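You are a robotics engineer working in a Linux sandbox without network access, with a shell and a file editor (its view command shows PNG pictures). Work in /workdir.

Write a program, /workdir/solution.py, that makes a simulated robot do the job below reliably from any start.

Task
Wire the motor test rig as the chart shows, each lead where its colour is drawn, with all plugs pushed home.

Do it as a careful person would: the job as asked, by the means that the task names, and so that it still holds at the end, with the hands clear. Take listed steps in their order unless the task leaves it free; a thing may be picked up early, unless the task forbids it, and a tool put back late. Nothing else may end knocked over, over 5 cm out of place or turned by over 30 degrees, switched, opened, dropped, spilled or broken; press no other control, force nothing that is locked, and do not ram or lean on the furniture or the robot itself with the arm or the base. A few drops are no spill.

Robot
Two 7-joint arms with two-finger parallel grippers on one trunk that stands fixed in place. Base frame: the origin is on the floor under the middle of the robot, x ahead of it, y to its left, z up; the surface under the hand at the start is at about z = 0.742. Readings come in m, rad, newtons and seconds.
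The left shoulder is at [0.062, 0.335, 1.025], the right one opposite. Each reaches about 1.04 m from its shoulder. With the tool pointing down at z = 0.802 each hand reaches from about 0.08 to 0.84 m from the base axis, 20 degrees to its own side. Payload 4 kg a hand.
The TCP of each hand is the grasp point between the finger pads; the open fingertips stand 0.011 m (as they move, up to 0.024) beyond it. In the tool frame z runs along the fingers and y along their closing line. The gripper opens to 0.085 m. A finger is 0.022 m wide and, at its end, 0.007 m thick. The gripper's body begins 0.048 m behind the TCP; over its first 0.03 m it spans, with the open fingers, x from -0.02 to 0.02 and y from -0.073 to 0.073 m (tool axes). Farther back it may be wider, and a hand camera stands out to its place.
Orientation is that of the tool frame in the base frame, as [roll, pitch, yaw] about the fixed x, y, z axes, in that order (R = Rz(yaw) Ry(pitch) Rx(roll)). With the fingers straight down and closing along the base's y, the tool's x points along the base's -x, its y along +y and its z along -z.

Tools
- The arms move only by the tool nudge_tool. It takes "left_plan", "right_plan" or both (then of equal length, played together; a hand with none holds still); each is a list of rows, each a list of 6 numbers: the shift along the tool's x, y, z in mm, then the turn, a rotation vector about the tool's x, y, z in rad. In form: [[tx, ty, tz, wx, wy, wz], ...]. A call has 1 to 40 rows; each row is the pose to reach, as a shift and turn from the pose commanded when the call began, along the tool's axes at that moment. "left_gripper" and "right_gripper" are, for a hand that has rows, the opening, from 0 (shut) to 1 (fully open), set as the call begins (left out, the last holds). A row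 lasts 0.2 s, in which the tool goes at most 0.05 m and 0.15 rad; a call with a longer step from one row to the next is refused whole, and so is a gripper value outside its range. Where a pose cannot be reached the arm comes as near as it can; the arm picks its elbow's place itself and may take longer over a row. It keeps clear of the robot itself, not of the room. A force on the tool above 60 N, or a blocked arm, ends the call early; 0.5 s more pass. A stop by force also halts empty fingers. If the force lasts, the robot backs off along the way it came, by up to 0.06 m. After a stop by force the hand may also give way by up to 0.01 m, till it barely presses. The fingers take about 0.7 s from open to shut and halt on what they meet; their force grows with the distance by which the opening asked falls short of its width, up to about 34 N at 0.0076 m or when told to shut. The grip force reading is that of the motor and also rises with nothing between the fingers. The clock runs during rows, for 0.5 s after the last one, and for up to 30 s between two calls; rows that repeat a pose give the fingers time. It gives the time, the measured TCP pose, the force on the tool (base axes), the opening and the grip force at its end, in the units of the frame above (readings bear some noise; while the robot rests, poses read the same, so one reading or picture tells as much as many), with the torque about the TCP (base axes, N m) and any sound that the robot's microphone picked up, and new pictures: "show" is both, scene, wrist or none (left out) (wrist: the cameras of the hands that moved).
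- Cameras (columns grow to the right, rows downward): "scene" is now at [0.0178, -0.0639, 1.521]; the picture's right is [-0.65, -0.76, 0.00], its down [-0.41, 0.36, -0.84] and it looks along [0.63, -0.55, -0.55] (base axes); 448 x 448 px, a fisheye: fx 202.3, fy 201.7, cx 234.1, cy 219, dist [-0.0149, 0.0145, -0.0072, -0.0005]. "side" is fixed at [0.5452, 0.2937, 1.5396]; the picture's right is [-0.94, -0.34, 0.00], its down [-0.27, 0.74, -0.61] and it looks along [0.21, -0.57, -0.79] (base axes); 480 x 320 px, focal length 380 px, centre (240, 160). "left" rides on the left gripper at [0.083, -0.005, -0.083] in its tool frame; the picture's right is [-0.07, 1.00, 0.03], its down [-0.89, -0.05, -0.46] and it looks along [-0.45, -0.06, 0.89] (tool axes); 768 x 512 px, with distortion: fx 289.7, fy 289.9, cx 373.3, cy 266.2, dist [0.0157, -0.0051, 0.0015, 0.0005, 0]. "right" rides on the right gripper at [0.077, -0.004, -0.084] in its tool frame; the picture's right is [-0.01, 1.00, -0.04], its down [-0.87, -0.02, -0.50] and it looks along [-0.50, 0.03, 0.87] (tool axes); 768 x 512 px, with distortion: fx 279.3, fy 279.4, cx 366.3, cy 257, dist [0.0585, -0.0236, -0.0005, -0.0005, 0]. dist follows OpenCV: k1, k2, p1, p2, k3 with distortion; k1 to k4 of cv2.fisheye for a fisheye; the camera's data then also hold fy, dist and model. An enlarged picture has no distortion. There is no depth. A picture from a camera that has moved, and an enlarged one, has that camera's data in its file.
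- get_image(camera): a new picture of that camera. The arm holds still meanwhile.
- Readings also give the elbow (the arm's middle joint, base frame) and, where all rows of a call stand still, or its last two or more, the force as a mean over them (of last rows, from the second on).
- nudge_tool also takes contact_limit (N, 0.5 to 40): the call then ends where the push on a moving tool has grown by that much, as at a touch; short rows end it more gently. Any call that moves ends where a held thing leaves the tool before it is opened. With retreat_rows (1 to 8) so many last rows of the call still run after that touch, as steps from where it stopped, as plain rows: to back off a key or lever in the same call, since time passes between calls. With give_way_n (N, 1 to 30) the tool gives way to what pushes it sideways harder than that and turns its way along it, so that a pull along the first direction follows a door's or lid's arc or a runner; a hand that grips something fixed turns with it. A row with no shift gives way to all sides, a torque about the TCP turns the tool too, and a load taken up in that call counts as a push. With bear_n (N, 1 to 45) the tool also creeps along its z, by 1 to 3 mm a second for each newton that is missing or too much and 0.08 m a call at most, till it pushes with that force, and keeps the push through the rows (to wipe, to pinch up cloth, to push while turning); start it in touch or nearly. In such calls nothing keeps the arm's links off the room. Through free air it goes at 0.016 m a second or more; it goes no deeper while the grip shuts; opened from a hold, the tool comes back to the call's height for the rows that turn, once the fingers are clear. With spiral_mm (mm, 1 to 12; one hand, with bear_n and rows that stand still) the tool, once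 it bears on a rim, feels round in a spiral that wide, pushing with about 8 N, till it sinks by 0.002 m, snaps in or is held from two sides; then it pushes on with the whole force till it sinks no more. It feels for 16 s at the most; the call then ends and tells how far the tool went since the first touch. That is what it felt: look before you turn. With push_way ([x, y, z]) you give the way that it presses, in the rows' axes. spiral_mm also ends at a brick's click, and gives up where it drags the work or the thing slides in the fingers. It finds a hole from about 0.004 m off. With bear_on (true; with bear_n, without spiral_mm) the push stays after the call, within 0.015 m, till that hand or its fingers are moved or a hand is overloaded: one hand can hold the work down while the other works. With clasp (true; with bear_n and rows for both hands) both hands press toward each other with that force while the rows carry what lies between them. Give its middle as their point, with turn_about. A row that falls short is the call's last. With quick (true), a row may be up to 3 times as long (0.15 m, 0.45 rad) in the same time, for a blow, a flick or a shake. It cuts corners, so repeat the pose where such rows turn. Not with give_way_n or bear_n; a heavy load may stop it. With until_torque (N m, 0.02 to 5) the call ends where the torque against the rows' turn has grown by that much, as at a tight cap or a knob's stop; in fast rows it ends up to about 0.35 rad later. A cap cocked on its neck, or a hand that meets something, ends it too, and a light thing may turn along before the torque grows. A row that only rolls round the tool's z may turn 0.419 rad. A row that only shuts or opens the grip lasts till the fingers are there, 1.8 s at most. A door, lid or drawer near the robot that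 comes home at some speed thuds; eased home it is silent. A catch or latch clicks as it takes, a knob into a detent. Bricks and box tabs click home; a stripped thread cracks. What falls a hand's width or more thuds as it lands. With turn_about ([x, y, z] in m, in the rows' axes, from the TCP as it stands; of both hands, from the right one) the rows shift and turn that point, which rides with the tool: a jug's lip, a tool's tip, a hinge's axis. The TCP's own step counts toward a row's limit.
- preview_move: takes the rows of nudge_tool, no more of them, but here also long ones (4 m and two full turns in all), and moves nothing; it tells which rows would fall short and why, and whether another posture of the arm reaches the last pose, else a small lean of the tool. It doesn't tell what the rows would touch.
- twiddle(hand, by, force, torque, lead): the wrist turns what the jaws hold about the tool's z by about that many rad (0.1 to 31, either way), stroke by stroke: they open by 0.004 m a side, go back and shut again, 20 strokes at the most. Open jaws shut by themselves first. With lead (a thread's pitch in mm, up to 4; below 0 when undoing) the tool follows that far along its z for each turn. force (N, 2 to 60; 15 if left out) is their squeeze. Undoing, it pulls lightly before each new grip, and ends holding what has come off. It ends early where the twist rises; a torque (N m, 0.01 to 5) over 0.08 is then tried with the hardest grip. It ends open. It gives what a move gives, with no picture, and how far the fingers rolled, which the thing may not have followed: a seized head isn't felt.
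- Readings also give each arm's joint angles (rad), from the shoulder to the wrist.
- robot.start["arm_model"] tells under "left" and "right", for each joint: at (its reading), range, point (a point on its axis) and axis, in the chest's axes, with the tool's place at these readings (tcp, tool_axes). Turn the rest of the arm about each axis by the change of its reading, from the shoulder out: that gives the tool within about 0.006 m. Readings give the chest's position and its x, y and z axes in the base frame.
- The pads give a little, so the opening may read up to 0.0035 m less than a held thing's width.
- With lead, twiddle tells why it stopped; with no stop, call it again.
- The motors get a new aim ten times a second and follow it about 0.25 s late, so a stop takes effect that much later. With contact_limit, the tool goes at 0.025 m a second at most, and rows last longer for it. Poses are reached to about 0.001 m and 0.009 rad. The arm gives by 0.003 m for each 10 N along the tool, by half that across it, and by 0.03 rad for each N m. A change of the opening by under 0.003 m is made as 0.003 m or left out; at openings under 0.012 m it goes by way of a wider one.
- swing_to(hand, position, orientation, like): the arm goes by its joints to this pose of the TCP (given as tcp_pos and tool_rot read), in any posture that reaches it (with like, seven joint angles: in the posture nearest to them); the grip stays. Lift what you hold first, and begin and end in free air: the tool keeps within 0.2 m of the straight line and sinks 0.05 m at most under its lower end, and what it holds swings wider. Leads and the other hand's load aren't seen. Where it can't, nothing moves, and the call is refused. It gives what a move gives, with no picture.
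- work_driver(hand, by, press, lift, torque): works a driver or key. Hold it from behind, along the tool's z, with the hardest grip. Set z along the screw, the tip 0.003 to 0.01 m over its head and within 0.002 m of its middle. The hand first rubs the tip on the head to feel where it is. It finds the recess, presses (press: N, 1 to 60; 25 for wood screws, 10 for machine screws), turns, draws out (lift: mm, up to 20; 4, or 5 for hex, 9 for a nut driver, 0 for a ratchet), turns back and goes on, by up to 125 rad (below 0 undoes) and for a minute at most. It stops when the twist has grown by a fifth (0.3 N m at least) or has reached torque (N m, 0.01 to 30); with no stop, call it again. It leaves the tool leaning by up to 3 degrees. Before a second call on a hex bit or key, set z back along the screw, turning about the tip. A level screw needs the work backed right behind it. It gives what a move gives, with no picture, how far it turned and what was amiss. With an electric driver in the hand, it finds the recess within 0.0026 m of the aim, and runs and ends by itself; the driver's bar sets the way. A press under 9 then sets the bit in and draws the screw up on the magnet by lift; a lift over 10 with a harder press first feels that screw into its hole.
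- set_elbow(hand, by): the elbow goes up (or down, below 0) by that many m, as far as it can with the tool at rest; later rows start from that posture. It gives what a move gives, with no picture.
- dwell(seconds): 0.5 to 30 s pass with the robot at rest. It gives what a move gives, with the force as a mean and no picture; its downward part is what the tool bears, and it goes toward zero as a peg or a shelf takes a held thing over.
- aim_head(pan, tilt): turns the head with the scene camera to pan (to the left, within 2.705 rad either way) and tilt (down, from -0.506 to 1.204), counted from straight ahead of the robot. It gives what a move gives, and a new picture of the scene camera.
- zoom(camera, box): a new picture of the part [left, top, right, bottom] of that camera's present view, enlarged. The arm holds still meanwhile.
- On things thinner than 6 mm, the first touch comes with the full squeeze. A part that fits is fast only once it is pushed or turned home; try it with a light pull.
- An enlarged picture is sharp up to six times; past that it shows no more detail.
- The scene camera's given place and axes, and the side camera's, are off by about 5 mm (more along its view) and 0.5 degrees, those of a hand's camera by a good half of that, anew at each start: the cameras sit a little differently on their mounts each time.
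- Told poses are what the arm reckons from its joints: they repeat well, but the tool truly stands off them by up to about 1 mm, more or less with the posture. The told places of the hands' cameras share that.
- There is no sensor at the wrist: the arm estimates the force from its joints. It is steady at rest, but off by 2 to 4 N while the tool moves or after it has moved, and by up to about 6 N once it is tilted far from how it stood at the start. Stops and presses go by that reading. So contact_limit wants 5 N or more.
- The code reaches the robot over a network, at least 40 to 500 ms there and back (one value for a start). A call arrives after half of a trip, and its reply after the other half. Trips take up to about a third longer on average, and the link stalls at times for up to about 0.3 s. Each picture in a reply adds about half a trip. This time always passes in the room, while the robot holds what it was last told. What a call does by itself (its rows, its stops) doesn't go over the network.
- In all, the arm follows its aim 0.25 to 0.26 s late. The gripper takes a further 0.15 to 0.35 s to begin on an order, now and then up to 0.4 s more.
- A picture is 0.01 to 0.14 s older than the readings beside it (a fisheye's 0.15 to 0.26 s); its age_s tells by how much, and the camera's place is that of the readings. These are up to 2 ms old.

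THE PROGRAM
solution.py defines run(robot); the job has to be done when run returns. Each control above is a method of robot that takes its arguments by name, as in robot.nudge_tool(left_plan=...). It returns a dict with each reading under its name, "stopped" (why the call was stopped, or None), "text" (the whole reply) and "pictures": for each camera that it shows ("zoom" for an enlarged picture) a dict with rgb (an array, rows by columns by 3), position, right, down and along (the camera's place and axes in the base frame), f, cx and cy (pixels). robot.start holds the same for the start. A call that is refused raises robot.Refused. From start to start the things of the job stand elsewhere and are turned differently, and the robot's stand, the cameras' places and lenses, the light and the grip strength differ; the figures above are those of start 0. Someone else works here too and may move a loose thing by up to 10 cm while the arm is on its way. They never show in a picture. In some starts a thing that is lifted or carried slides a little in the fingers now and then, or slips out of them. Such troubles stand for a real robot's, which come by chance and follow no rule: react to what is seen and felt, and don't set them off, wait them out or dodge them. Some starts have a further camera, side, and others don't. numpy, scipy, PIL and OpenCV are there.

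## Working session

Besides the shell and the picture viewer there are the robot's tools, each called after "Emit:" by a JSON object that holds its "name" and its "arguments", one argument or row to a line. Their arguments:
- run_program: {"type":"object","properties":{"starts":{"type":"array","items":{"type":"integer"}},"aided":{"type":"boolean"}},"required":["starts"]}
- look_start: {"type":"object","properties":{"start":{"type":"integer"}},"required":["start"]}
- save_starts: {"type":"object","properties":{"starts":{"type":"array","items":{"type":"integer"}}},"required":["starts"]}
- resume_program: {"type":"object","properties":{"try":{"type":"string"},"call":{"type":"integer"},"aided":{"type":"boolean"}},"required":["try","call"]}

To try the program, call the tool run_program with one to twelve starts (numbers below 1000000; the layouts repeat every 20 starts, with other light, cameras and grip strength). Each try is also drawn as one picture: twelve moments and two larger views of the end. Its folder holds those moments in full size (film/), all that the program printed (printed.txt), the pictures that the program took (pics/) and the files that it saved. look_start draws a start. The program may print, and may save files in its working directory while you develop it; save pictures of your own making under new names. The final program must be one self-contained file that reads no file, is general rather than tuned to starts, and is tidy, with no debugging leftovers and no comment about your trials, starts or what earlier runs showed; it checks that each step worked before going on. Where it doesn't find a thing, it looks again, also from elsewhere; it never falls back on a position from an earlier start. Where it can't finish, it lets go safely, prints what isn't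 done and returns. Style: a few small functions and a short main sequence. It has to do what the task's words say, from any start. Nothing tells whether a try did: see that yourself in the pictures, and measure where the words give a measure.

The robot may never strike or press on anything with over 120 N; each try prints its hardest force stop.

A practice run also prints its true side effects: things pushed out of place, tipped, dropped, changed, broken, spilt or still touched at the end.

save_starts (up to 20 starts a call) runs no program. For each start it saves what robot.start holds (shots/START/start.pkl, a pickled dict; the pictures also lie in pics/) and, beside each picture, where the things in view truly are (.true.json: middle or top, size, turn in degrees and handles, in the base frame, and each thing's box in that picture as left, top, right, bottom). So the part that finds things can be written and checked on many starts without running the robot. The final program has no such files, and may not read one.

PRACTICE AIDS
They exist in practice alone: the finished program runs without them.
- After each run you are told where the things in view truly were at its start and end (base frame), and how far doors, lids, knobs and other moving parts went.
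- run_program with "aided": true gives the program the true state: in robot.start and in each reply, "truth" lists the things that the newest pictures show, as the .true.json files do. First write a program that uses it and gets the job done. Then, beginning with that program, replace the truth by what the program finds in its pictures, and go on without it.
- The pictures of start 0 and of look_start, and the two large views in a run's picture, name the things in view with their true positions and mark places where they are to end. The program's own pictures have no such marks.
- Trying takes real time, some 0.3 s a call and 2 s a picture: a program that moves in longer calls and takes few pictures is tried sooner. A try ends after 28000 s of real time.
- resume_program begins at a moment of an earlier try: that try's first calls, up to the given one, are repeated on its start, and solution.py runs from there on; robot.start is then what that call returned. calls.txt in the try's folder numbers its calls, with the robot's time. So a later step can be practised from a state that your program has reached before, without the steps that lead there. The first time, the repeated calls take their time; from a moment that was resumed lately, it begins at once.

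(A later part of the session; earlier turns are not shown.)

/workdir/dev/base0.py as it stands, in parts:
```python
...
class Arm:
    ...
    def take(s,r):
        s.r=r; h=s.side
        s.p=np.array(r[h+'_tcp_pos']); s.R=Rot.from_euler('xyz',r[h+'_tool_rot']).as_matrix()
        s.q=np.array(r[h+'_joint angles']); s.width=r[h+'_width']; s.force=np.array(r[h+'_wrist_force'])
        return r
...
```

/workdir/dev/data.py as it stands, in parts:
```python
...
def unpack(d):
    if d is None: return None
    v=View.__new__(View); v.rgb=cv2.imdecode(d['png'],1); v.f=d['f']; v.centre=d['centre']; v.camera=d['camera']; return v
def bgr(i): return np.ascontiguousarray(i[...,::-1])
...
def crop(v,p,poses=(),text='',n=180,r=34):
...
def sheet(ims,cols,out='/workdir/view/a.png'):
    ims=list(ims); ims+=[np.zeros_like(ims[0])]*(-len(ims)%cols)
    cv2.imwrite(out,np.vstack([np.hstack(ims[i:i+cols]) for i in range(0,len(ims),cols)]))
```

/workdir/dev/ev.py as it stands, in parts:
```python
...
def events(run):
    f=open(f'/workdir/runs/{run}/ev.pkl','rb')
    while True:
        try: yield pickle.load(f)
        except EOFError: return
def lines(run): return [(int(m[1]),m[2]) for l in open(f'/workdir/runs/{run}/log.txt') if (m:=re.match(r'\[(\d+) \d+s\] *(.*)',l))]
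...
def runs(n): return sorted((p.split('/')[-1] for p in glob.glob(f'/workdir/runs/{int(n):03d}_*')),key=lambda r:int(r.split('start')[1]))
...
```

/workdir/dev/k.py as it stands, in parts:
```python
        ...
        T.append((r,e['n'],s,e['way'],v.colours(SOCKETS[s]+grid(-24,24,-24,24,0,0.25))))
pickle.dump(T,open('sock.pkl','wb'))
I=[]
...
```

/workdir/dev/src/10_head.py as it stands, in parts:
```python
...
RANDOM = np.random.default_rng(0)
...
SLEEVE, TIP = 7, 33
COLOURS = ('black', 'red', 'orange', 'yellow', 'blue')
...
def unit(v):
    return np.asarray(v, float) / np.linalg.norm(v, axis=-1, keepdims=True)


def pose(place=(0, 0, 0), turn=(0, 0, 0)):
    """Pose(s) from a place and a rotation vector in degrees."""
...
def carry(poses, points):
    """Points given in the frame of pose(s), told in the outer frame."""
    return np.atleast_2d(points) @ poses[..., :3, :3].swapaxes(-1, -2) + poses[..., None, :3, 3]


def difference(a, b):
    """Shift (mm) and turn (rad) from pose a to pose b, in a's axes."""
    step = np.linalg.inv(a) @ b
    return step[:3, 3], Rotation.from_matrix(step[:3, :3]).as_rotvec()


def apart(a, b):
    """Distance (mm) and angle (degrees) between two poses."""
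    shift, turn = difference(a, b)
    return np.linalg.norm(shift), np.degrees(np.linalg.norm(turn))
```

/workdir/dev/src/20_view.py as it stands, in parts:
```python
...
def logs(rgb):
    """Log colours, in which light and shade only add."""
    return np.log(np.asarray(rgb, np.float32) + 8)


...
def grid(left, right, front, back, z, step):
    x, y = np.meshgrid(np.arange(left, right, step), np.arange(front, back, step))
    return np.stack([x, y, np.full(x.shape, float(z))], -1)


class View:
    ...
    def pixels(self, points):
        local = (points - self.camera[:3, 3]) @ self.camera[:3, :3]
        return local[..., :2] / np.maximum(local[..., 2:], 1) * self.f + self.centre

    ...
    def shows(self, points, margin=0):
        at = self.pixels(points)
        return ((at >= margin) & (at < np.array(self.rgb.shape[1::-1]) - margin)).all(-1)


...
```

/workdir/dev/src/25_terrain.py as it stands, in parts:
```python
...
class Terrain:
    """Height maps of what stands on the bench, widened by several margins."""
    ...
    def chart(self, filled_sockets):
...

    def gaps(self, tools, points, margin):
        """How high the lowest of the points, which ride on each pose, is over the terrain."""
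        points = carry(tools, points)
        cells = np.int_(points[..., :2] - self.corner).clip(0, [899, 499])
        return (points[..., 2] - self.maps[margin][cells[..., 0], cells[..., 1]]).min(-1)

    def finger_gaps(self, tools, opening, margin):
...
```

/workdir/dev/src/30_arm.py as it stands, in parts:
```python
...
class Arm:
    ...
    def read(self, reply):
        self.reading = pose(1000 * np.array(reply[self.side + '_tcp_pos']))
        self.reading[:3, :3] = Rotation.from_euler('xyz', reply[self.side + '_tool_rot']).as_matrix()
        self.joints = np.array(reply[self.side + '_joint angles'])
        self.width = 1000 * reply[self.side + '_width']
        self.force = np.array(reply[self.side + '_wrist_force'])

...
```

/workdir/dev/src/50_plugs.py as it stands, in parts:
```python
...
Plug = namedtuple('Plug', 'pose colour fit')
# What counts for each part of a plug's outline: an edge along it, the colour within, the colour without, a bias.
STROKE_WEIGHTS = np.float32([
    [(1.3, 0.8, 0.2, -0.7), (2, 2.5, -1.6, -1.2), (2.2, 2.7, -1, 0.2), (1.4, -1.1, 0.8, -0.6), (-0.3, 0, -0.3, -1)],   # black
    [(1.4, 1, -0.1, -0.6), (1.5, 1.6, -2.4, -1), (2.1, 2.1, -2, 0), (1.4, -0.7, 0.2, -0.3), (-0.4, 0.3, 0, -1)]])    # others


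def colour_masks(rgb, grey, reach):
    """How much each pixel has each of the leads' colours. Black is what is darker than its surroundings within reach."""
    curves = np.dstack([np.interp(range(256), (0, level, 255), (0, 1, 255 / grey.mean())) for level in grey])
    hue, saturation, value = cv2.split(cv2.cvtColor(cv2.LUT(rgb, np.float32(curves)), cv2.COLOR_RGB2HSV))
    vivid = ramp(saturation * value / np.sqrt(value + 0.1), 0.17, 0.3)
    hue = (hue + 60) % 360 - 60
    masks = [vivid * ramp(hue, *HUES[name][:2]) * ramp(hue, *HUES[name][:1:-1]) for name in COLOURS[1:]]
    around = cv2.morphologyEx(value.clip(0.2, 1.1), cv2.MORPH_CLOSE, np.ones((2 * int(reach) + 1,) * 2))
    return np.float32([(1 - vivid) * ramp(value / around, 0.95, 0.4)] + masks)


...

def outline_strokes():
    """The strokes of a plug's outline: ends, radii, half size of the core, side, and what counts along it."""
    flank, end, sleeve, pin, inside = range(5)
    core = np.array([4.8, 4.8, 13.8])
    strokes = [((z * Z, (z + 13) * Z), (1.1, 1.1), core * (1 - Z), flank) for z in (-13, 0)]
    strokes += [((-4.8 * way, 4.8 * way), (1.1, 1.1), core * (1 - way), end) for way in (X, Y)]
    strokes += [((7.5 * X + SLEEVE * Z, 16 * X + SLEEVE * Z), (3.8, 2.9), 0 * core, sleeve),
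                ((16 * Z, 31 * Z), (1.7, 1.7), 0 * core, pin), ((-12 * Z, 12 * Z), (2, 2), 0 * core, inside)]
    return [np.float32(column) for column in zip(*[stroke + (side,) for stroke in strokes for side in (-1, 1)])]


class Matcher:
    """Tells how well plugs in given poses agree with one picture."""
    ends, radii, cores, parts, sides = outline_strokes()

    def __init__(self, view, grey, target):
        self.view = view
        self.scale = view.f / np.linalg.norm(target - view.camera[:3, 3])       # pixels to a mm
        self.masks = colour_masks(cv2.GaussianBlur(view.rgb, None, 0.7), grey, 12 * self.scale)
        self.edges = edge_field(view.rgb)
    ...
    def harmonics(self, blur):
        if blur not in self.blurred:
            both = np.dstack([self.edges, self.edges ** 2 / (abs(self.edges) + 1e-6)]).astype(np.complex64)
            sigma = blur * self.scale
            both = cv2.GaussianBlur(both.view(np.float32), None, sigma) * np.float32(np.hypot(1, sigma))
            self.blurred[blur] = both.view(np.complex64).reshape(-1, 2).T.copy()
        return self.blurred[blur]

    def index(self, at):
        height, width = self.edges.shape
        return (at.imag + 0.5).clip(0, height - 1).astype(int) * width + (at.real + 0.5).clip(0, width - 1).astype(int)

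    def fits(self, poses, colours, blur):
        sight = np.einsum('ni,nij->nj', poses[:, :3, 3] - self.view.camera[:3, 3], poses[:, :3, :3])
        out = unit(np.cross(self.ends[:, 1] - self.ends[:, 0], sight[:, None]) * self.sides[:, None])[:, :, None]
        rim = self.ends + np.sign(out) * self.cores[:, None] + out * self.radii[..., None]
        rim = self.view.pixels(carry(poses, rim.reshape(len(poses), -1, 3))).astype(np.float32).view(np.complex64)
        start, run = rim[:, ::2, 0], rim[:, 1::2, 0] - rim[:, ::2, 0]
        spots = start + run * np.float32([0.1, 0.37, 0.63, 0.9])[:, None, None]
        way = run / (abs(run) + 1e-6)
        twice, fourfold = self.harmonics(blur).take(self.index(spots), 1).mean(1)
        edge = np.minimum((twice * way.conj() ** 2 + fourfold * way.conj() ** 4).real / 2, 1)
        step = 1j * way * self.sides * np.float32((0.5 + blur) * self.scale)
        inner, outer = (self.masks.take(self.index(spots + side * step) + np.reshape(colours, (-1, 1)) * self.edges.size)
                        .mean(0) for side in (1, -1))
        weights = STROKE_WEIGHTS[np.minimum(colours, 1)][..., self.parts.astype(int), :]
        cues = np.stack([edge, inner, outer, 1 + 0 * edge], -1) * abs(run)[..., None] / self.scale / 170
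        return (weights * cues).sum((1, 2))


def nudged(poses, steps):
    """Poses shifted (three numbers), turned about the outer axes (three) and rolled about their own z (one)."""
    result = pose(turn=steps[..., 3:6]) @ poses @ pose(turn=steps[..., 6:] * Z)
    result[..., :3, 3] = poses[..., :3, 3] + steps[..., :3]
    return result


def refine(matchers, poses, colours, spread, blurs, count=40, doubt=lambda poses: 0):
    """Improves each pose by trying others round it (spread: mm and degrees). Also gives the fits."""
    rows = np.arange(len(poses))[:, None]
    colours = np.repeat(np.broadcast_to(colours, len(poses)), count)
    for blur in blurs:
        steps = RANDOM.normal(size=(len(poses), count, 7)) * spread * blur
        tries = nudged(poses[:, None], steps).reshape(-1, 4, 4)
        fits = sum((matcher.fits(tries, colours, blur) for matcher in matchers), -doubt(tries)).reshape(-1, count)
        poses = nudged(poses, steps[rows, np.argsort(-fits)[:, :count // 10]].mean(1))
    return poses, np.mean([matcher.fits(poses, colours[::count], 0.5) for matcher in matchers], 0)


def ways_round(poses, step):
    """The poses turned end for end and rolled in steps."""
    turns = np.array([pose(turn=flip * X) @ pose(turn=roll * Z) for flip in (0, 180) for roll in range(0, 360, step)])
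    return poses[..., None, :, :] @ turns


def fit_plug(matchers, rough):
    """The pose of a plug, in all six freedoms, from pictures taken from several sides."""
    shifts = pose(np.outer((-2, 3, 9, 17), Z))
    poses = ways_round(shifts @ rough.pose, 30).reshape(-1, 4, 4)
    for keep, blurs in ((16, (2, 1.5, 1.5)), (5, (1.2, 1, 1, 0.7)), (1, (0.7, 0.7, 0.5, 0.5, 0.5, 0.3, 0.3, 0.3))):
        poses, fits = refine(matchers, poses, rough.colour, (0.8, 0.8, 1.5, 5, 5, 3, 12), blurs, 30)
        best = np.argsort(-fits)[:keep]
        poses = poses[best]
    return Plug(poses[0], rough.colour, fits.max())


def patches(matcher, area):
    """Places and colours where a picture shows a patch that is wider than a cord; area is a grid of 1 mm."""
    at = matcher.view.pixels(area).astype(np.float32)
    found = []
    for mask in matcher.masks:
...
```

```bash
cd /workdir/dev; python3 - <<'E'
s=open('src/50_plugs.py').read()
i=s.index('def nudged'); 
new='''def nudged(poses, steps):
    """Poses shifted (three numbers), turned about the outer axes (three) and rolled about their own z (one)."""
    result = pose(turn=steps[..., 3:6]) @ poses @ pose(turn=steps[..., 6:] * Z)
    result[..., :3, 3] = poses[..., :3, 3] + steps[..., :3]
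    return result


def refine(judge, poses, spread, blurs, count=30):
    """Improves each pose by trying others round it (spread: mm and degrees)."""
    rows = np.arange(len(poses))[:, None]
    for blur in blurs:
        steps = RANDOM.normal(size=(len(poses), count, 7)) * spread * blur
        fits = judge(nudged(poses[:, None], steps).reshape(-1, 4, 4), blur).reshape(-1, count)
        poses = nudged(poses, steps[rows, np.argsort(-fits)[:, :count // 10]].mean(1))
    return poses


def best_variants(judge, poses, variants, blur):
    """For each pose the variant that fits best."""
    return poses @ variants[np.argmax([judge(poses @ variant, blur) for variant in variants], 0)]


def best_apart(judge, poses, blur, count, spacing=0):
    """So many of the poses that fit best, no two of them closer than the spacing."""
    poses, kept = poses[np.argsort(-judge(poses, blur))], []
    while len(poses) and len(kept) < count:
        kept.append(poses[0])
        poses = poses[1:][np.linalg.norm(poses[1:, :3, 3] - poses[0, :3, 3], axis=1) >= spacing]
    return np.array(kept)


def ways_round(step):
    """The turns of a plug end for end and about its axis, in steps."""
    return np.array([pose(turn=flip * X) @ pose(turn=roll * Z) for flip in (0, 180) for roll in range(0, 360, step)])


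def plug_judge(matchers, terrain, colour):
    """A function that tells how well plugs in given poses fit all pictures without sinking into the ground."""
    def judge(poses, blur):
        sunk = 4 - terrain.gaps(poses, [-9 * Z, 9 * Z, 11 * X + SLEEVE * Z], 1)
        return np.mean([matcher.fits(poses, colour, blur) for matcher in matchers], 0) - 0.05 * (sunk - blur).clip(0, 8)
    return judge


def patches(matchers, space, colour, count):
    """So many points of a space at which all pictures show most clearly a patch that is wider than a cord."""
    clearness = []
    for matcher in matchers:
        mask = cv2.blur(matcher.masks[colour], (int(10 * matcher.scale),) * 2)
        mask -= cv2.erode(mask, np.ones((int(23 * matcher.scale),) * 2))
        clearness.append(matcher.sample(mask, space) * matcher.view.shows(space))
    clearness = np.mean(clearness, 0) + np.min(clearness, 0)
    return space[np.argsort(-clearness)[:np.clip((clearness > 0.25).sum(), 1, count)]]


def find_plugs(matchers, terrain, space, colour):
    """The likeliest plugs of a colour whose middles lie in a space, from pictures taken from several sides."""
    judge, effort = plug_judge(matchers, terrain, colour), 1 if colour else 3
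    axes = np.array([pose(turn=turn * Z) @ pose(turn=tilt * Y) @ pose(turn=90 * Z)
                     for tilt, step in ((90, 20), (65, 24), (40, 36), (15, 90)) for turn in range(0, 360, step)])
    spread = (1, 1, 1.5, 5, 5, 4, 10)
    poses = best_variants(judge, pose(patches(matchers, space, colour, 700 * effort)), axes, 2)
    for count, spacing, blurs in ((60, 5, (2, 1.5)), (20, 3, (1.2, 1))):
        poses = best_variants(judge, best_apart(judge, poses, blurs[0], count * effort, spacing), ways_round(45), blurs[1])
        poses = refine(judge, poses, spread, blurs)
    found = []
    for rough in best_apart(judge, poses, 1, 2 + effort, 11):
        poses = rough @ ways_round(30)
        for count, blurs in ((8, (1.5, 1)), (3, (1, 0.7, 0.7)), (1, (0.7, 0.5, 0.5, 0.5, 0.3, 0.3))):
            poses = best_apart(judge, refine(judge, poses, spread, blurs), 0.5, count)
        found.append(Plug(poses[0], colour, judge(poses, 0.5)[0]))
    return distinct(found)


def distinct(plugs):
    """The best of each group of plugs that fill the same place."""
    kept = []
    for plug in sorted(plugs, key=lambda plug: -plug.fit):
        if all((abs(difference(other.pose, plug.pose)[0]) > (9, 9, 22)).any() for other in kept):
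            kept.append(plug)
    return kept


'''
s=s[:i]+new
s=s.replace('''    def fits(self, poses, colours, blur):''','''    def sample(self, image, points):
        return image.take(self.index(self.view.pixels(points) @ [1, 1j]))

    def fits(self, poses, colour, blur):''')
s=s.replace('''        inner, outer = (self.masks.take(self.index(spots + side * step) + np.reshape(colours, (-1, 1)) * self.edges.size)
                        .mean(0) for side in (1, -1))
        weights = STROKE_WEIGHTS[np.minimum(colours, 1)][..., self.parts.astype(int), :]
''','''        inner, outer = (self.masks[colour].take(self.index(spots + side * step)).mean(0) for side in (1, -1))
        weights = STROKE_WEIGHTS[min(colour, 1), self.parts.astype(int)]
''')
open('src/50_plugs.py','w').write(s)
s=open('src/25_terrain.py').read()
s=s.replace('''    def gaps(self, tools, points, margin):
        """How high the lowest of the points, which ride on each pose, is over the terrain."""
        points = carry(tools, points)
        cells = np.int_(points[..., :2] - self.corner).clip(0, [899, 499])
        return (points[..., 2] - self.maps[margin][cells[..., 0], cells[..., 1]]).min(-1)
''','''    def heights(self, points, margin):
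        cells = np.int_(points[..., :2] - self.corner).clip(0, [899, 499])
        return self.maps[margin][cells[..., 0], cells[..., 1]]

    def space(self, middle, half_width, half_depth):
        """Points round a place where the middle of a loose plug may be."""
        points = middle * [1, 1, 0] + np.array([grid(-half_width, half_width, -half_depth, half_depth, z, 4) for z in range(7, 70, 6)])
        return points[(points[..., 2] > self.heights(points, 1) + 2) & (points[..., 2] < self.heights(points, 12) + 26)]

    def gaps(self, tools, points, margin):
        """How high the lowest of the points, which ride on each pose, is over the terrain."""
        points = carry(tools, points)
        return (points[..., 2] - self.heights(points, margin)).min(-1)
''')
open('src/25_terrain.py','w').write(s)
E
cat > t21.py <<'E'
# new search on recorded inspections
from ev import *
import time
from multiprocessing import Pool
cv2.setNumThreads(1)
def work(r):
    out=[]; T=Terrain(); L=lines(r)
    for e in events(r):
        if e['kind']=='inspect':
            t=time.time(); tg=e['rough'][0][:3,3]; M=[Matcher(unpack(d),e['grey'],tg) for d in e['views']]; c=e['plug'][1]
            F=find_plugs(M,T,T.space(tg,55,48),c)
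            out.append((r,e['n'],Plug(*e['plug']),F,time.time()-t))
    return [(r,n,tuple(p),[tuple(f) for f in F],t) for r,n,p,F,t in out]
if __name__=='__main__':
    R=sum(Pool(2).map(work,runs(sys.argv[1]),1),[]); pickle.dump(R,open('t21.pkl','wb')); print(len(R),np.mean([x[4] for x in R]))
E
export OMP_NUM_THREADS=1 OPENBLAS_NUM_THREADS=1; time python3 t21.py 13
```

```text
511 1.3795902099161466
real	6m1.835s
user	11m26.294s
sys	0m4.050s
```

```bash
cd /workdir/dev; cat > t22.py <<'E'
from ev import *
R=pickle.load(open('t21.pkl','rb')); keep=eval('lambda p,F,d:'+sys.argv[1]); T=[]; cur=None
for r,n,p,F,t in R:
    p=Plug(*p); F=[Plug(*f) for f in F]; near=min(F,key=lambda f:apart(f.pose,p.pose)[0]); d=apart(near.pose,p.pose)
    if keep(p,F,d):
        if cur!=r: E={e['n']:e for e in events(r) if e['kind']=='inspect'}; cur=r
        T.append((F[0].fit,crop(unpack(E[n]['views'][0]),(p if len(sys.argv)>3 else F[0]).pose[:3,3],[near.pose,p.pose] if len(sys.argv)>3 else [F[0].pose],f"{r[9:]}/{n} {COLOURS[p.colour][:3]} {p.fit:.2f}>{(near if len(sys.argv)>3 else F[0]).fit:.2f}",160,38)))
T.sort(key=lambda x:-x[0]); print(len(T)); k=int(sys.argv[2]); sheet([t for f,t in T][k:k+70],10)
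E
python3 t22.py "p.fit<0.25 and F[0].pose[2,3]<45" 0
```

```text
99
```

View /workdir/view/a.png

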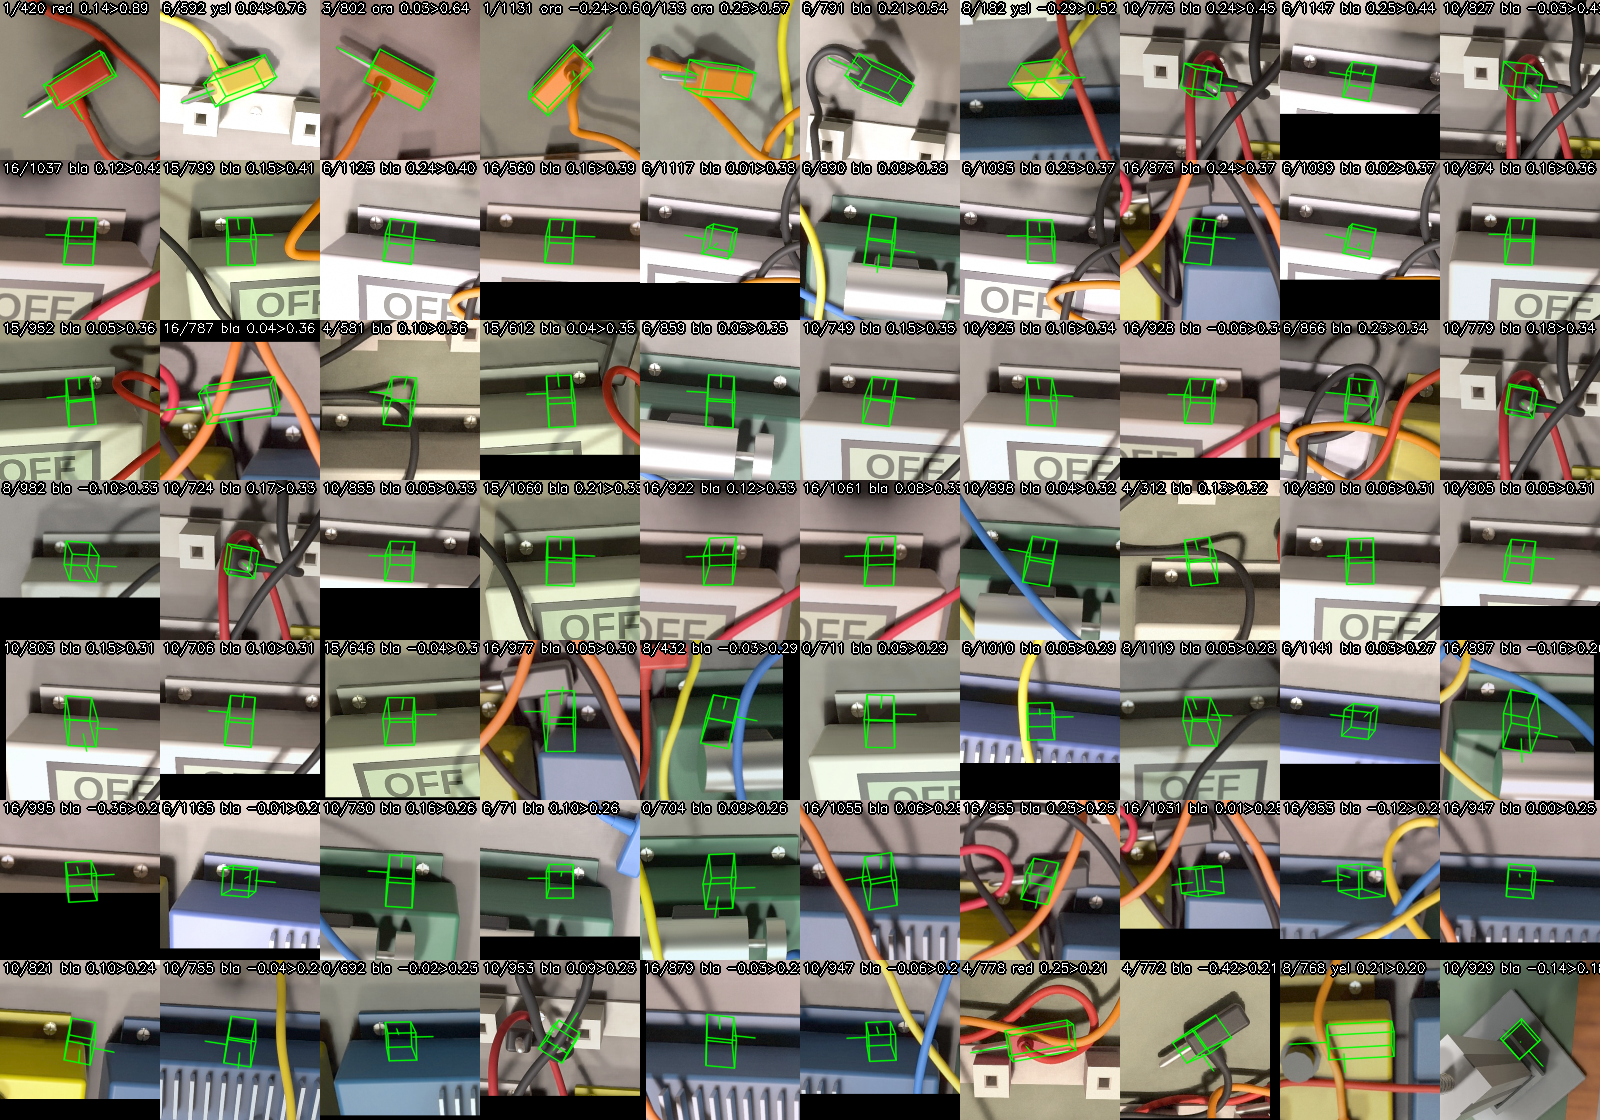

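```bash
cd /workdir/dev; python3 - <<'E'
s=open('src/50_plugs.py').read()
a=s.index('def outline_strokes'); b=s.index('class Matcher')
s=s[:a]+'''def outline_strokes():
    """The strokes by which a plug is known: ends, radii, half size of the core, part, and side (0: toward the camera)."""
    flank, end, sleeve, pin, inside, past_flank, past_end, ridge = range(8)
    core = np.array([4.8, 4.8, 13.8])
    edges = [(Z, -13, 0, flank), (Z, 0, 13, flank), (Z, -28, -18, past_flank), (Z, 18, 28, past_flank)]
    edges += [(way, *edge) for way in (X, Y) for edge in ((-4.8, 4.8, end), (-16, -8, past_end), (8, 16, past_end))]
    strokes = [((a * way, b * way), (1.1, 1.1), core * (1 - way), part) for way, a, b, part in edges]
    strokes += [((7.5 * X + SLEEVE * Z, 16 * X + SLEEVE * Z), (3.8, 2.9), 0 * core, sleeve),
                ((16 * Z, 31 * Z), (1.7, 1.7), 0 * core, pin), ((-12 * Z, 12 * Z), (2, 2), 0 * core, inside)]
    strokes = [stroke + (side,) for stroke in strokes for side in (-1, 1)]
    return [np.float32(column) for column in zip(*strokes, ((-12 * Z, 12 * Z), (1, 1), core * (1 - Z), ridge, 0))]


'''+s[b:]
a=s.index('    def fits(self'); b=s.index('def nudged')
s=s[:a]+'''    def cues(self, poses, colour, blur):
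        """For each pose and stroke: the edge along it, the colour within and without, and one; all times its length."""
        sight = np.einsum('ni,nij->nj', poses[:, :3, 3] - self.view.camera[:3, 3], poses[:, :3, :3])[:, None]
        out = unit(np.cross(self.ends[:, 1] - self.ends[:, 0], sight) * self.sides[:, None] - 1e-3 * sight)[:, :, None]
        rim = self.ends + np.sign(out) * self.cores[:, None] + out * self.radii[..., None]
        rim = self.view.pixels(carry(poses, rim.reshape(len(poses), -1, 3))).astype(np.float32).view(np.complex64)
        start, run = rim[:, ::2, 0], rim[:, 1::2, 0] - rim[:, ::2, 0]
        spots = start + run * np.float32([0.1, 0.37, 0.63, 0.9])[:, None, None]
        way = run / (abs(run) + 1e-6)
        twice, fourfold = self.harmonics(blur).take(self.index(spots), 1).mean(1)
        edge = np.minimum((twice * way.conj() ** 2 + fourfold * way.conj() ** 4).real / 2, 1)
        step = 1j * way * self.sides * np.float32((0.5 + blur) * self.scale)
        inner, outer = (self.masks[colour].take(self.index(spots + side * step)).mean(0) for side in (1, -1))
        return np.stack([edge, inner, outer, 1 + 0 * edge], -1) * abs(run)[..., None] / self.scale

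    def fits(self, poses, colour, blur):
        return (self.cues(poses, colour, blur) * STROKE_WEIGHTS[min(colour, 1), self.parts.astype(int)]).sum((1, 2)) / 170


'''+s[b:]
a=s.index('STROKE_WEIGHTS = '); b=s.index('def colour_masks')
s=s[:a]+'''STROKE_WEIGHTS = np.float32([
    [(1.3, 0.8, 0.2, -0.7), (2, 2.5, -1.6, -1.2), (2.2, 2.7, -1, 0.2), (1.4, -1.1, 0.8, -0.6), (-0.3, 0, -0.3, -1), (-0.6,0,0,0),(-0.8,0,0,0),(0.5,0,0,0)],   # black
    [(1.4, 1, -0.1, -0.6), (1.5, 1.6, -2.4, -1), (2.1, 2.1, -2, 0), (1.4, -0.7, 0.2, -0.3), (-0.4, 0.3, 0, -1), (-0.6,0,0,0),(-0.8,0,0,0),(0.5,0,0,0)]])    # others


'''+s[b:]
open('src/50_plugs.py','w').write(s)
E
cat > t23.py <<'E'
# mine candidates (black + the inspected colour + one more) with their features
from ev import *
import time,os
from multiprocessing import Pool
cv2.setNumThreads(1)
if os.path.exists('W.npy'): STROKE_WEIGHTS[:]=np.load('W.npy')
def feats(M,P,c): 
    C=np.array([m.cues(P,c,0.5) for m in M]); return np.float32(np.stack([C[:,:,Matcher.parts==k].sum(2) for k in range(8)],2).swapaxes(0,1)/170)
def work(r):
    out=[]; T=Terrain(); T.chart(range(10))
    for e in events(r):
        if e['kind']=='inspect':
            tg=e['rough'][0][:3,3]; M=[Matcher(unpack(d),e['grey'],tg) for d in e['views']]
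            for c in {0,e['plug'][1]}:
                F=find_plugs(M,T,T.space(tg,62,48),c); f=feats(M,np.array([k.pose for k in F]),c)
                out+=[dict(r=r,n=e['n'],old=e['plug'],P=k.pose,c=c,fit=k.fit,f=x) for k,x in zip(F,f)]
    return out
if __name__=='__main__':
    R=sum(Pool(2).map(work,runs(sys.argv[1]),1),[]); pickle.dump(R,open(sys.argv[2],'wb')); print(len(R))
E
export OMP_NUM_THREADS=1 OPENBLAS_NUM_THREADS=1; time python3 t23.py 13 c1.pkl
```

```text
Still running in the background as job /tmp/bash_jobs.1000/529fb4c5a82a (pid 4183).
```

```bash
cd /workdir/dev; cat > t24.py <<'E'
from ev import *
S=pickle.load(open('sock.pkl','rb')); print(len(S),S[0][:4],S[0][4].shape)
def score(rgb):
    img=cv2.GaussianBlur(logs(rgb),None,0.7)
    spots=np.outer(np.arange(8.5,11.1,0.5),np.exp(1j*np.radians(np.arange(0,360,2))))
    c=cv2.remap(img,np.float32(np.dstack([spots.real,spots.imag])*4+96),None,cv2.INTER_LINEAR)
    # a stripe 4 mm wide (about 12 samples) that differs from both sides
    r=lambda k:np.roll(c,k,1)
    sharp=np.abs((r(1)-r(-1))*1.5-(r(3)-r(-3))*0.5).max(2)
    return np.median(np.sort(sharp,1)[:,-2])
R=sorted(((score(s[4]),s) for s in S),key=lambda x:-x[0])
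T=[]
for f,s in R[:104]:
    im=bgr(cv2.resize(s[4][::-1],(120,120))); im=(255*(im/255)**0.7).astype(np.uint8); cv2.putText(im,f"{s[0][9:]}/{s[1]} {f:.2f}",(2,12),0,0.42,(0,0,0),3); cv2.putText(im,f"{s[0][9:]}/{s[1]} {f:.2f}",(2,12),0,0.42,(255,255,255)); T.append(im)
sheet(T,13)
E
python3 t24.py
```

```text
278 ('013_start0', 71, 5, None) (192, 192, 3)
```

View /workdir/view/a.png

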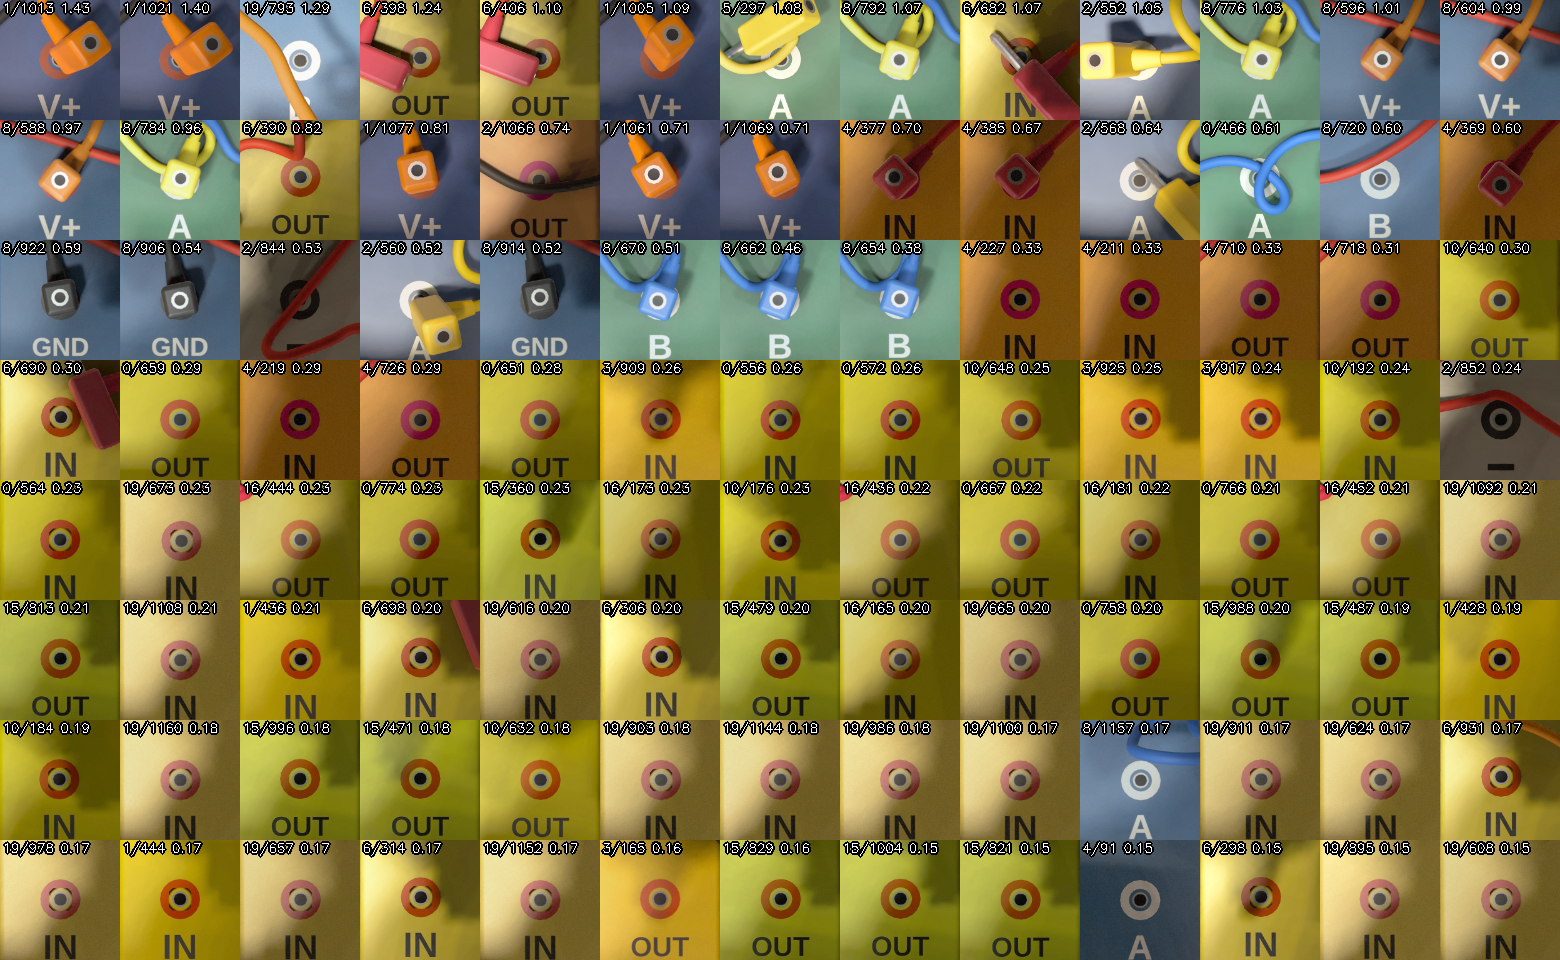

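```bash
cd /workdir/dev; cat > t24.py <<'E'
from ev import *
S=pickle.load(open('sock.pkl','rb'))
TRUE='1/1013 1/1021 19/793 6/398 6/406 1/1005 5/297 8/792 6/682 2/552 8/776 8/596 8/604 8/588 8/784 6/390 1/1077 2/1066 1/1061 1/1069 4/377 4/385 2/568 0/466 8/720 4/369 8/922 8/906 2/844 2/560 8/914 8/670 8/662 8/654 2/852 6/690 8/1157'.split()
def score(rgb,k):
    spots=np.outer(np.arange(8.5,11.1,0.5),np.exp(1j*np.radians(np.arange(0,360,2))))
    c=np.float32(cv2.remap(rgb,np.float32(np.dstack([spots.real,spots.imag])*4+96),None,cv2.INTER_LINEAR))
    c=logs(c+k*c.max(2,keepdims=True))
    r=lambda k:np.roll(c,k,1)
    sharp=np.abs((r(1)-r(-1))*1.5-(r(3)-r(-3))*0.5).max(2)
    return np.sort(sharp.ravel())[-8]
for k in (0.15,0.3):
    R=sorted(((score(s[4],k),f"{s[0][9:]}/{s[1]}") for s in S),key=lambda x:-x[0])
    print(k,'true',[f'{n} {f:.2f}' for f,n in R if n in TRUE][-9:],'false',[f'{n} {f:.2f}' for f,n in R if n not in TRUE][:9])
E
python3 t24.py; cat /tmp/bash_jobs.1000/529fb4c5a82a/stdout
```

```text
0.15 true ['1/1077 0.76', '8/662 0.76', '4/369 0.74', '2/844 0.61', '8/654 0.58', '8/720 0.57', '6/690 0.49', '2/852 0.38', '8/1157 0.17'] false ['6/743 0.48', '6/727 0.46', '6/735 0.42', '6/306 0.40', '4/710 0.38', '15/656 0.36', '4/726 0.34', '4/211 0.34', '4/219 0.33']
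0.3 true ['0/466 0.74', '4/377 0.73', '4/369 0.63', '2/844 0.63', '8/654 0.57', '8/720 0.45', '6/690 0.43', '2/852 0.27', '8/1157 0.15'] false ['6/743 0.49', '6/727 0.46', '6/735 0.42', '15/656 0.35', '6/306 0.32', '6/217 0.28', '4/710 0.27', '6/225 0.26', '10/488 0.26']
```

```bash
cd /workdir; sed -n 64,110p runs/013_start3/calls.txt | cut -c1-150; awk '{print}' runs/013_start3/log.txt | sed -n 20,75p | cut -c1-210
```

```text
64 128.8 s nudge_tool
65 129.1 s zoom
66 131.4 s nudge_tool
67 131.7 s zoom
68 134.2 s nudge_tool
69 134.6 s zoom
70 138.4 s nudge_tool
71 138.8 s zoom
72 141.2 s nudge_tool
73 143.6 s nudge_tool
74 146.0 s nudge_tool
75 147.6 s nudge_tool
76 150.1 s nudge_tool
77 151.7 s nudge_tool
78 153.6 s nudge_tool
79 157.4 s nudge_tool
80 163.9 s nudge_tool
81 172.1 s nudge_tool
82 178.7 s swing_to
83 181.8 s nudge_tool
84 183.2 s nudge_tool
85 184.8 s nudge_tool
86 186.3 s nudge_tool
87 187.7 s nudge_tool
88 191.1 s nudge_tool
89 193.7 s swing_to
90 196.6 s nudge_tool
91 203.2 s swing_to
92 206.0 s nudge_tool
93 206.3 s zoom
94 209.0 s nudge_tool
95 209.3 s zoom
96 212.8 s nudge_tool
97 213.1 s zoom
98 218.0 s nudge_tool
99 218.3 s zoom
100 220.2 s nudge_tool
101 221.9 s nudge_tool
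102 223.3 s nudge_tool
103 225.9 s nudge_tool
104 227.6 s nudge_tool
105 229.4 s nudge_tool
106 233.5 s nudge_tool
107 237.4 s nudge_tool
108 241.4 s nudge_tool
109 242.9 s nudge_tool
110 244.7 s nudge_tool
[81 164s]   swing
[83 179s]   swing
[88 188s]  laid [-94.2 187.2   9.2] pin [-1.   0.  -0.1]
[90 194s]   swing
[92 203s]   swing
[98 213s] INSPECT right orange 0.92 at [-96.4 186.1   8.1] pin [-1.   0.1  0. ] sl [-0.1 -0.9  0.5] moved 3
[98 213s]  plan 6.5 grasp 1.6 o42 sq0 slant -108.0 z [ 0.1  0.2 -1. ] socket None None
[106 229s]  picked w 32.0 miss [ 0.1  0.  -1. ] F [-1.7 -0.4  0. ]
[113 248s]  laid [-34.1 189.2  10.3] pin [-1.   0.1  0. ]
[119 256s] INSPECT right orange 0.85 at [-36.2 185.5   8.2] pin [-1.   0.1  0. ] sl [-0.1 -0.8  0.5] moved 5
[119 256s]  plan 6.9 grasp 1.4 o42 sq0 slant -116.1 z [ 0.2  0.3 -0.9] socket None None
[127 272s]  picked w 33.8 miss [-0.1  0.  -0.8] F [-2.7 -0.3 -1. ]
[134 290s]  laid [ 27.2 193.6  10.1] pin [-1.   0.1  0. ]
[140 298s] INSPECT right orange 1.01 at [-272.   132.     5.7] pin [ 0.3 -1.   0. ] sl [1.  0.3 0. ] moved 37
[140 298s]  plan 6.5 grasp 0.7 o20 sq1 slant -102.8 z [-0.   0.2 -1. ] socket None None
[148 316s]  picked w 11.9 miss [-0.1  0.  -0.4] F [-0.4  0.8 -1.7]
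[156 334s]  laid [-246.3  173.8    9.8] pin [-1.  -0.1  0.1]
[163 344s] INSPECT right orange 0.95 at [-251.5  173.3    6.1] pin [-1.  -0.2 -0. ] sl [ 0.2 -1.   0.2] moved 6
[163 344s]  plan 4.9 grasp 2.6 o20 sq1 slant -71.0 z [-0.4  0.1 -0.9] socket 3 [0.6 0.8]
[165 349s]  CORD across 3 [0.5 0.9 0. ]
[173 362s]  CORD across 3 [0.3 0.9 0. ]
[181 375s]  CORD across 3 [0.3 0.9 0. ]
[193 394s] INSPECT right orange 0.95 at [-251.5  173.1    6.2] pin [-1.  -0.2  0. ] sl [ 0.2 -1.   0.2] moved 0
[193 394s]  plan 5.6 grasp 3.2 o19 sq1 slant -72.5 z [-0.4  0.1 -0.9] socket 3 [0.6 0.8]
[199 409s]  picked w 12.2 miss [ 0.   0.  -1.1] F [0.7 1.4 0.2]
[201 413s]  in hand 0.50 d [-0.9  0.7 -0.6] tip(plug axes) [0.7 0.9 0.7] slant -72.5 -72.6 w 12.2
[203 422s]   swing
[205 430s]   swing
[207 432s]  in hand 0.45 d [ 0.1 -0.4  0.6] tip(plug axes) [-0.4 -1.5  0.1] slant -72.6 -71.0 w 12.2
[209 438s]   play {'contact_limit': 7} TOUCH  at [-58.7 -15.   83.4] d [-1.2 -0.6  8.6] F [-7.8  0.8  1.8] w 12.2
[216 450s]   swing
[219 456s]   play {'contact_limit': 8} TOUCH  at [-75.1   0.3  99.9] d [-0.1  0.3 14.1] F [-1.  -0.7  2.5] w 0.0
[220 460s]    heard: snap
[220 460s]   play {'bear_n': 45}   at [-74.   -0.1  93.8] d [ 0.7  1.3 -6.1] F [  4.7 -12.3  46.1] w 0.0
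[221 461s]  PRESS 3 -0.0
[223 464s]   swing
[228 470s] INSPECT right black 0.42 at [-118.2   88.4    7.6] pin [-0.8 -0.5  0.1] sl [ 0.5 -0.8 -0. ] moved 1
[228 470s]  plan 5.9 grasp 1.5 o41 sq0 slant -115.8 z [ 0.   0.1 -1. ] socket None None
[236 487s]  picked w 33.5 miss [ 0.4  0.  -0.1] F [-0.9 -0.6 -0.8]
[243 508s]  laid [-108.   248.3   16.2] pin [-0.9  0.4  0.3]
[249 517s] INSPECT right black 0.59 at [-107.9  245.     4.6] pin [-1.   0.2  0. ] sl [-0.2 -1.   0.1] moved 12
[249 517s]  plan 4.7 grasp 2.6 o20 sq1 slant -61.0 z [-0.5  0.3 -0.8] socket 4 [0. 1.]
[258 538s]  picked w 12.2 miss [ 0.3  0.  -0.3] F [1.1 2.2 0.2]
[260 543s]  in hand 0.68 d [-1.9  1.2 -1.9] tip(plug axes) [1.2 1.3 0.7] slant -61.0 -58.7 w 12.2
[264 559s]   swing
[266 561s]  in hand 0.41 d [ 0.2  0.8 -0.3] tip(plug axes) [ 0.8 -0.7 -0.4] slant -58.7 -57.3 w 12.2
[268 567s]   play {'contact_limit': 7} TOUCH  at [10.  -0.6 85. ] d [ 0.1  1.6 10.7] F [-3.2  2.   4.6] w 12.2
[269 570s]   play {'bear_n': 16, 'spiral_mm': 3} SANK  at [11.7 -0.3 77.3] d [ 1.7  0.4 -7.7] F [-4.5  1.2  2.9] w 12.2
[278 586s]   play {'contact_limit': 8} TOUCH  at [-13.    0.5  98.5] d [-0.   0.5 12.7] F [-0.9 -0.5  2.4] w 0.0
[279 590s]    heard: snap
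[279 590s]   play {'bear_n': 45}   at [-13.2   1.2  93.6] d [-0.4  2.4 -4.9] F [  0.1 -12.4  46.4] w 0.0
[280 592s]  PRESS 4 -0.3
[282 597s]   swing
[287 604s] INSPECT right yellow 0.92 at [297.1  88.2   8.8] pin [ 0.3 -0.9  0.2] sl [ 0.9  0.3 -0.1] moved 2
[287 604s]  plan 5.9 grasp 1.4 o34 sq0 slant -96.8 z [ 0.1 -0.  -1. ] socket None None
[295 622s]  picked w 23.0 miss [-0.7  0.  -0.5] F [-2.3  0.8 -0.7]
```

```bash
cd /workdir/dev; cat > t25.py <<'E'
from ev import *
num=lambda s:np.array([float(x) for x in s.split()])
for r in runs(sys.argv[1]):
    o=[]
    for n,l in lines(r):
        if l.startswith('in hand'): sl=float(l.split('slant')[1].split()[1])
        m=re.search(r"d \[(.*?)\] F \[(.*?)\]",l)
        if "'contact_limit': 7" in l: d,F=num(m[1]),num(m[2]); dep=18-d[2]; o.append(f"{sl:.0f}°{dep:.0f}[{F[0]:.0f},{F[1]:.0f},{F[2]:.0f}]")
        if 'spiral' in l: o[-1]+=f">{dep-num(m[1])[2]:.0f}"
        if l.startswith('PRESS') and o and abs(float(l.split()[2].replace('None','99')))>3.6: o[-1]+='P!'
        if l.startswith('SETBACK') and 'insert' in l and o: o[-1]+='!'
    print(r[9:],*o)
E
python3 t25.py 13;  cat /tmp/bash_jobs.1000/529fb4c5a82a/stdout
```

```text
0 -61°7[-3,1,1]>14 -68°7[-2,1,1]>15 -62°8[-3,5,-1]>15 -53°7[-3,3,1]>14 -67°6[-4,2,-1]>15 -61°7[-4,2,-0]>15 -63°4[-5,3,-1]>11 -51°5[-3,1,0]>13 -90°6[-4,2,1]>13 -74°7[-1,4,-0]>14
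1 -76°12[-1,-1,4] -82°12[-0,-1,3] -82°12[-1,-2,5]! -55°5[2,-0,5]>17 -77°12[-0,-1,3] -62°13[0,0,5] -82°-6[-0,-1,1]>3!
2 -66°6[-4,-2,1]>13 -64°0[-2,-2,-0]>15 -66°5[-5,0,-2]>12P! -84°7[-3,-1,-1]>14 -84°1[-3,-1,-2]>14 -62°4[-2,-0,-2]>7P!P!P!! -55°4[2,4,-0]>6 -91°5[-1,1,-2]>13 -35°-2[-1,-0,0]>5P! 27°6[-1,-0,-1]>13P!P!P!!
3 -71°9[-8,1,2] -57°7[-3,2,5]>15 -71°11[-4,1,6] -57°10[-4,1,3] -87°13[-5,0,5] -68°1[-4,-1,5]>6 -71°12[-4,-1,4] -88°9[-3,-0,4] -65°13[0,-3,5] -76°9[-4,0,2]
4 -74°3[-0,-1,4]>15! -69°7[-0,-2,3]>14 -51°6[0,-0,3]>12! -59°7[0,-2,3]>13 -66°6[0,0,2]>12 -80°7[1,-0,3]>15
5 -76°4[-2,2,0]>13 -51°6[-2,0,3]>15 -80°7[-4,0,2]>15 -85°4[-4,2,4]>5 -85°8[-4,-1,2]>9! -72°-2[-2,-0,1]>11 -72°7[-0,-1,1]>14!! -70°13[-2,0,2] -75°7[-3,0,3]>15 -63°6[-1,1,4]>13 -59°-2[-2,2,3]>5
6 -72°5[1,-1,1]>13 -80°6[-0,-1,3]>16! -49°6[-1,1,-0]>12P! -87°6[0,0,1]>14 -58°5[-1,1,-0]>13 -84°7[1,-2,-0]>14 -80°1[1,-1,-0]>13 -90°12[1,-1,1] -64°1[3,-0,2]>8
8 -68°3[1,3,4]>18 -70°8[1,2,5]P! -78°8[-2,3,4] -63°10[-2,1,1] -70°6[-2,3,4]>17 -77°2[-2,3,6]>17P!P!P! -69°1[2,0,3]>14 -64°-27[-2,1,2]>-8 -64°-9[-4,3,1]>2! -87°10[-2,3,6] -63°-0[-4,1,2]>13 -70°9[-2,6,4]P!P!P!
10 -66°7[-1,-1,0]>15 -64°6[1,-4,1]>13 -57°5[1,-0,0]>14 -80°7[0,-1,-1]>14 -84°7[-2,-0,0]>14 5°6[0,-2,0]>12! -88°6[-1,-2,0]>15 -60°9[-3,0,-4] -62°6[-1,-1,0]>14
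15 -68°5[-3,2,2]>13 -64°12[-3,0,1] -80°5[1,-0,4]>14 -79°6[-2,2,1]>14 -64°11[-3,2,2] -65°-1[-1,1,0]>5 -68°-2[-1,1,1]>4! -60°-2[-2,2,1]>11 -49°5[-3,1,0]>13 51°8[-0,2,3]>17
16 -84°8[-2,1,2]>15 -87°7[-0,2,-0]>13 20°7[-1,2,-1]>14 -60°11[-1,2,-2] -87°8[0,2,2]>15 -53°0[2,2,-2]>14 -72°5[-1,1,2]>19 -81°13[0,2,2] -68°12[-1,2,3]
19 -63°12[2,-1,-4] -82°14[1,-0,0] -54°15[1,0,1] -90°13[2,-2,-1] -51°10[-2,-0,-2]! -88°12[2,-2,2]
```

```bash
cd /workdir/dev; cat /tmp/bash_jobs.1000/529fb4c5a82a/std*; cat > t26.py <<'E'
from ev import *
def show(C,out='/workdir/view/a.png',n=110,cols=14):
    T={}
    for r in {c['r'] for c in C}:
        E={e['n']:e for e in events(r) if e['kind']=='inspect'}
        for i,c in enumerate(C):
            if c['r']==r: T[i]=crop(unpack(E[c['n']]['views'][0]),c['P'][:3,3],[c['P']],f"{i} {COLOURS[c['c']][:3]} {c['fit']:.2f}",n,34)
    sheet([T[i] for i in range(len(C))],cols,out)
def thin(C):
    K=[]
    for c in sorted(C,key=lambda c:-c['fit']):
        if not any(k['r']==c['r'] and k['c']==c['c'] and apart(k['P'],c['P'])[0]<3 and apart(k['P'],c['P'])[1]<25 for k in K): K.append(c)
    return K
if __name__=='__main__':
    C=pickle.load(open(sys.argv[1],'rb'))
    for b in (0,1): print(np.histogram([c['fit'] for c in C if min(c['c'],1)==b],np.arange(-.2,1.11,.05))[0])
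    K=thin([c for c in C if eval(sys.argv[2])]); print(len(K)); show(K[:112])
E
python3 t26.py c1.pkl "c['c']==0 and 0.16<c['fit']<0.5"
```

```text
real	15m38.262s
user	29m31.947s
sys	0m3.375s
2648
[ 13  28  43 105 201 293 343 374 286 119  62  10  13  10  11  10  12  14  17   5   9   3   0   0   0   0]
[23 35 58 49 65 36 22 13  4  6  3  4  5  8  9 18 16 18 15 21 30 52 45 39 28 14]
704
```

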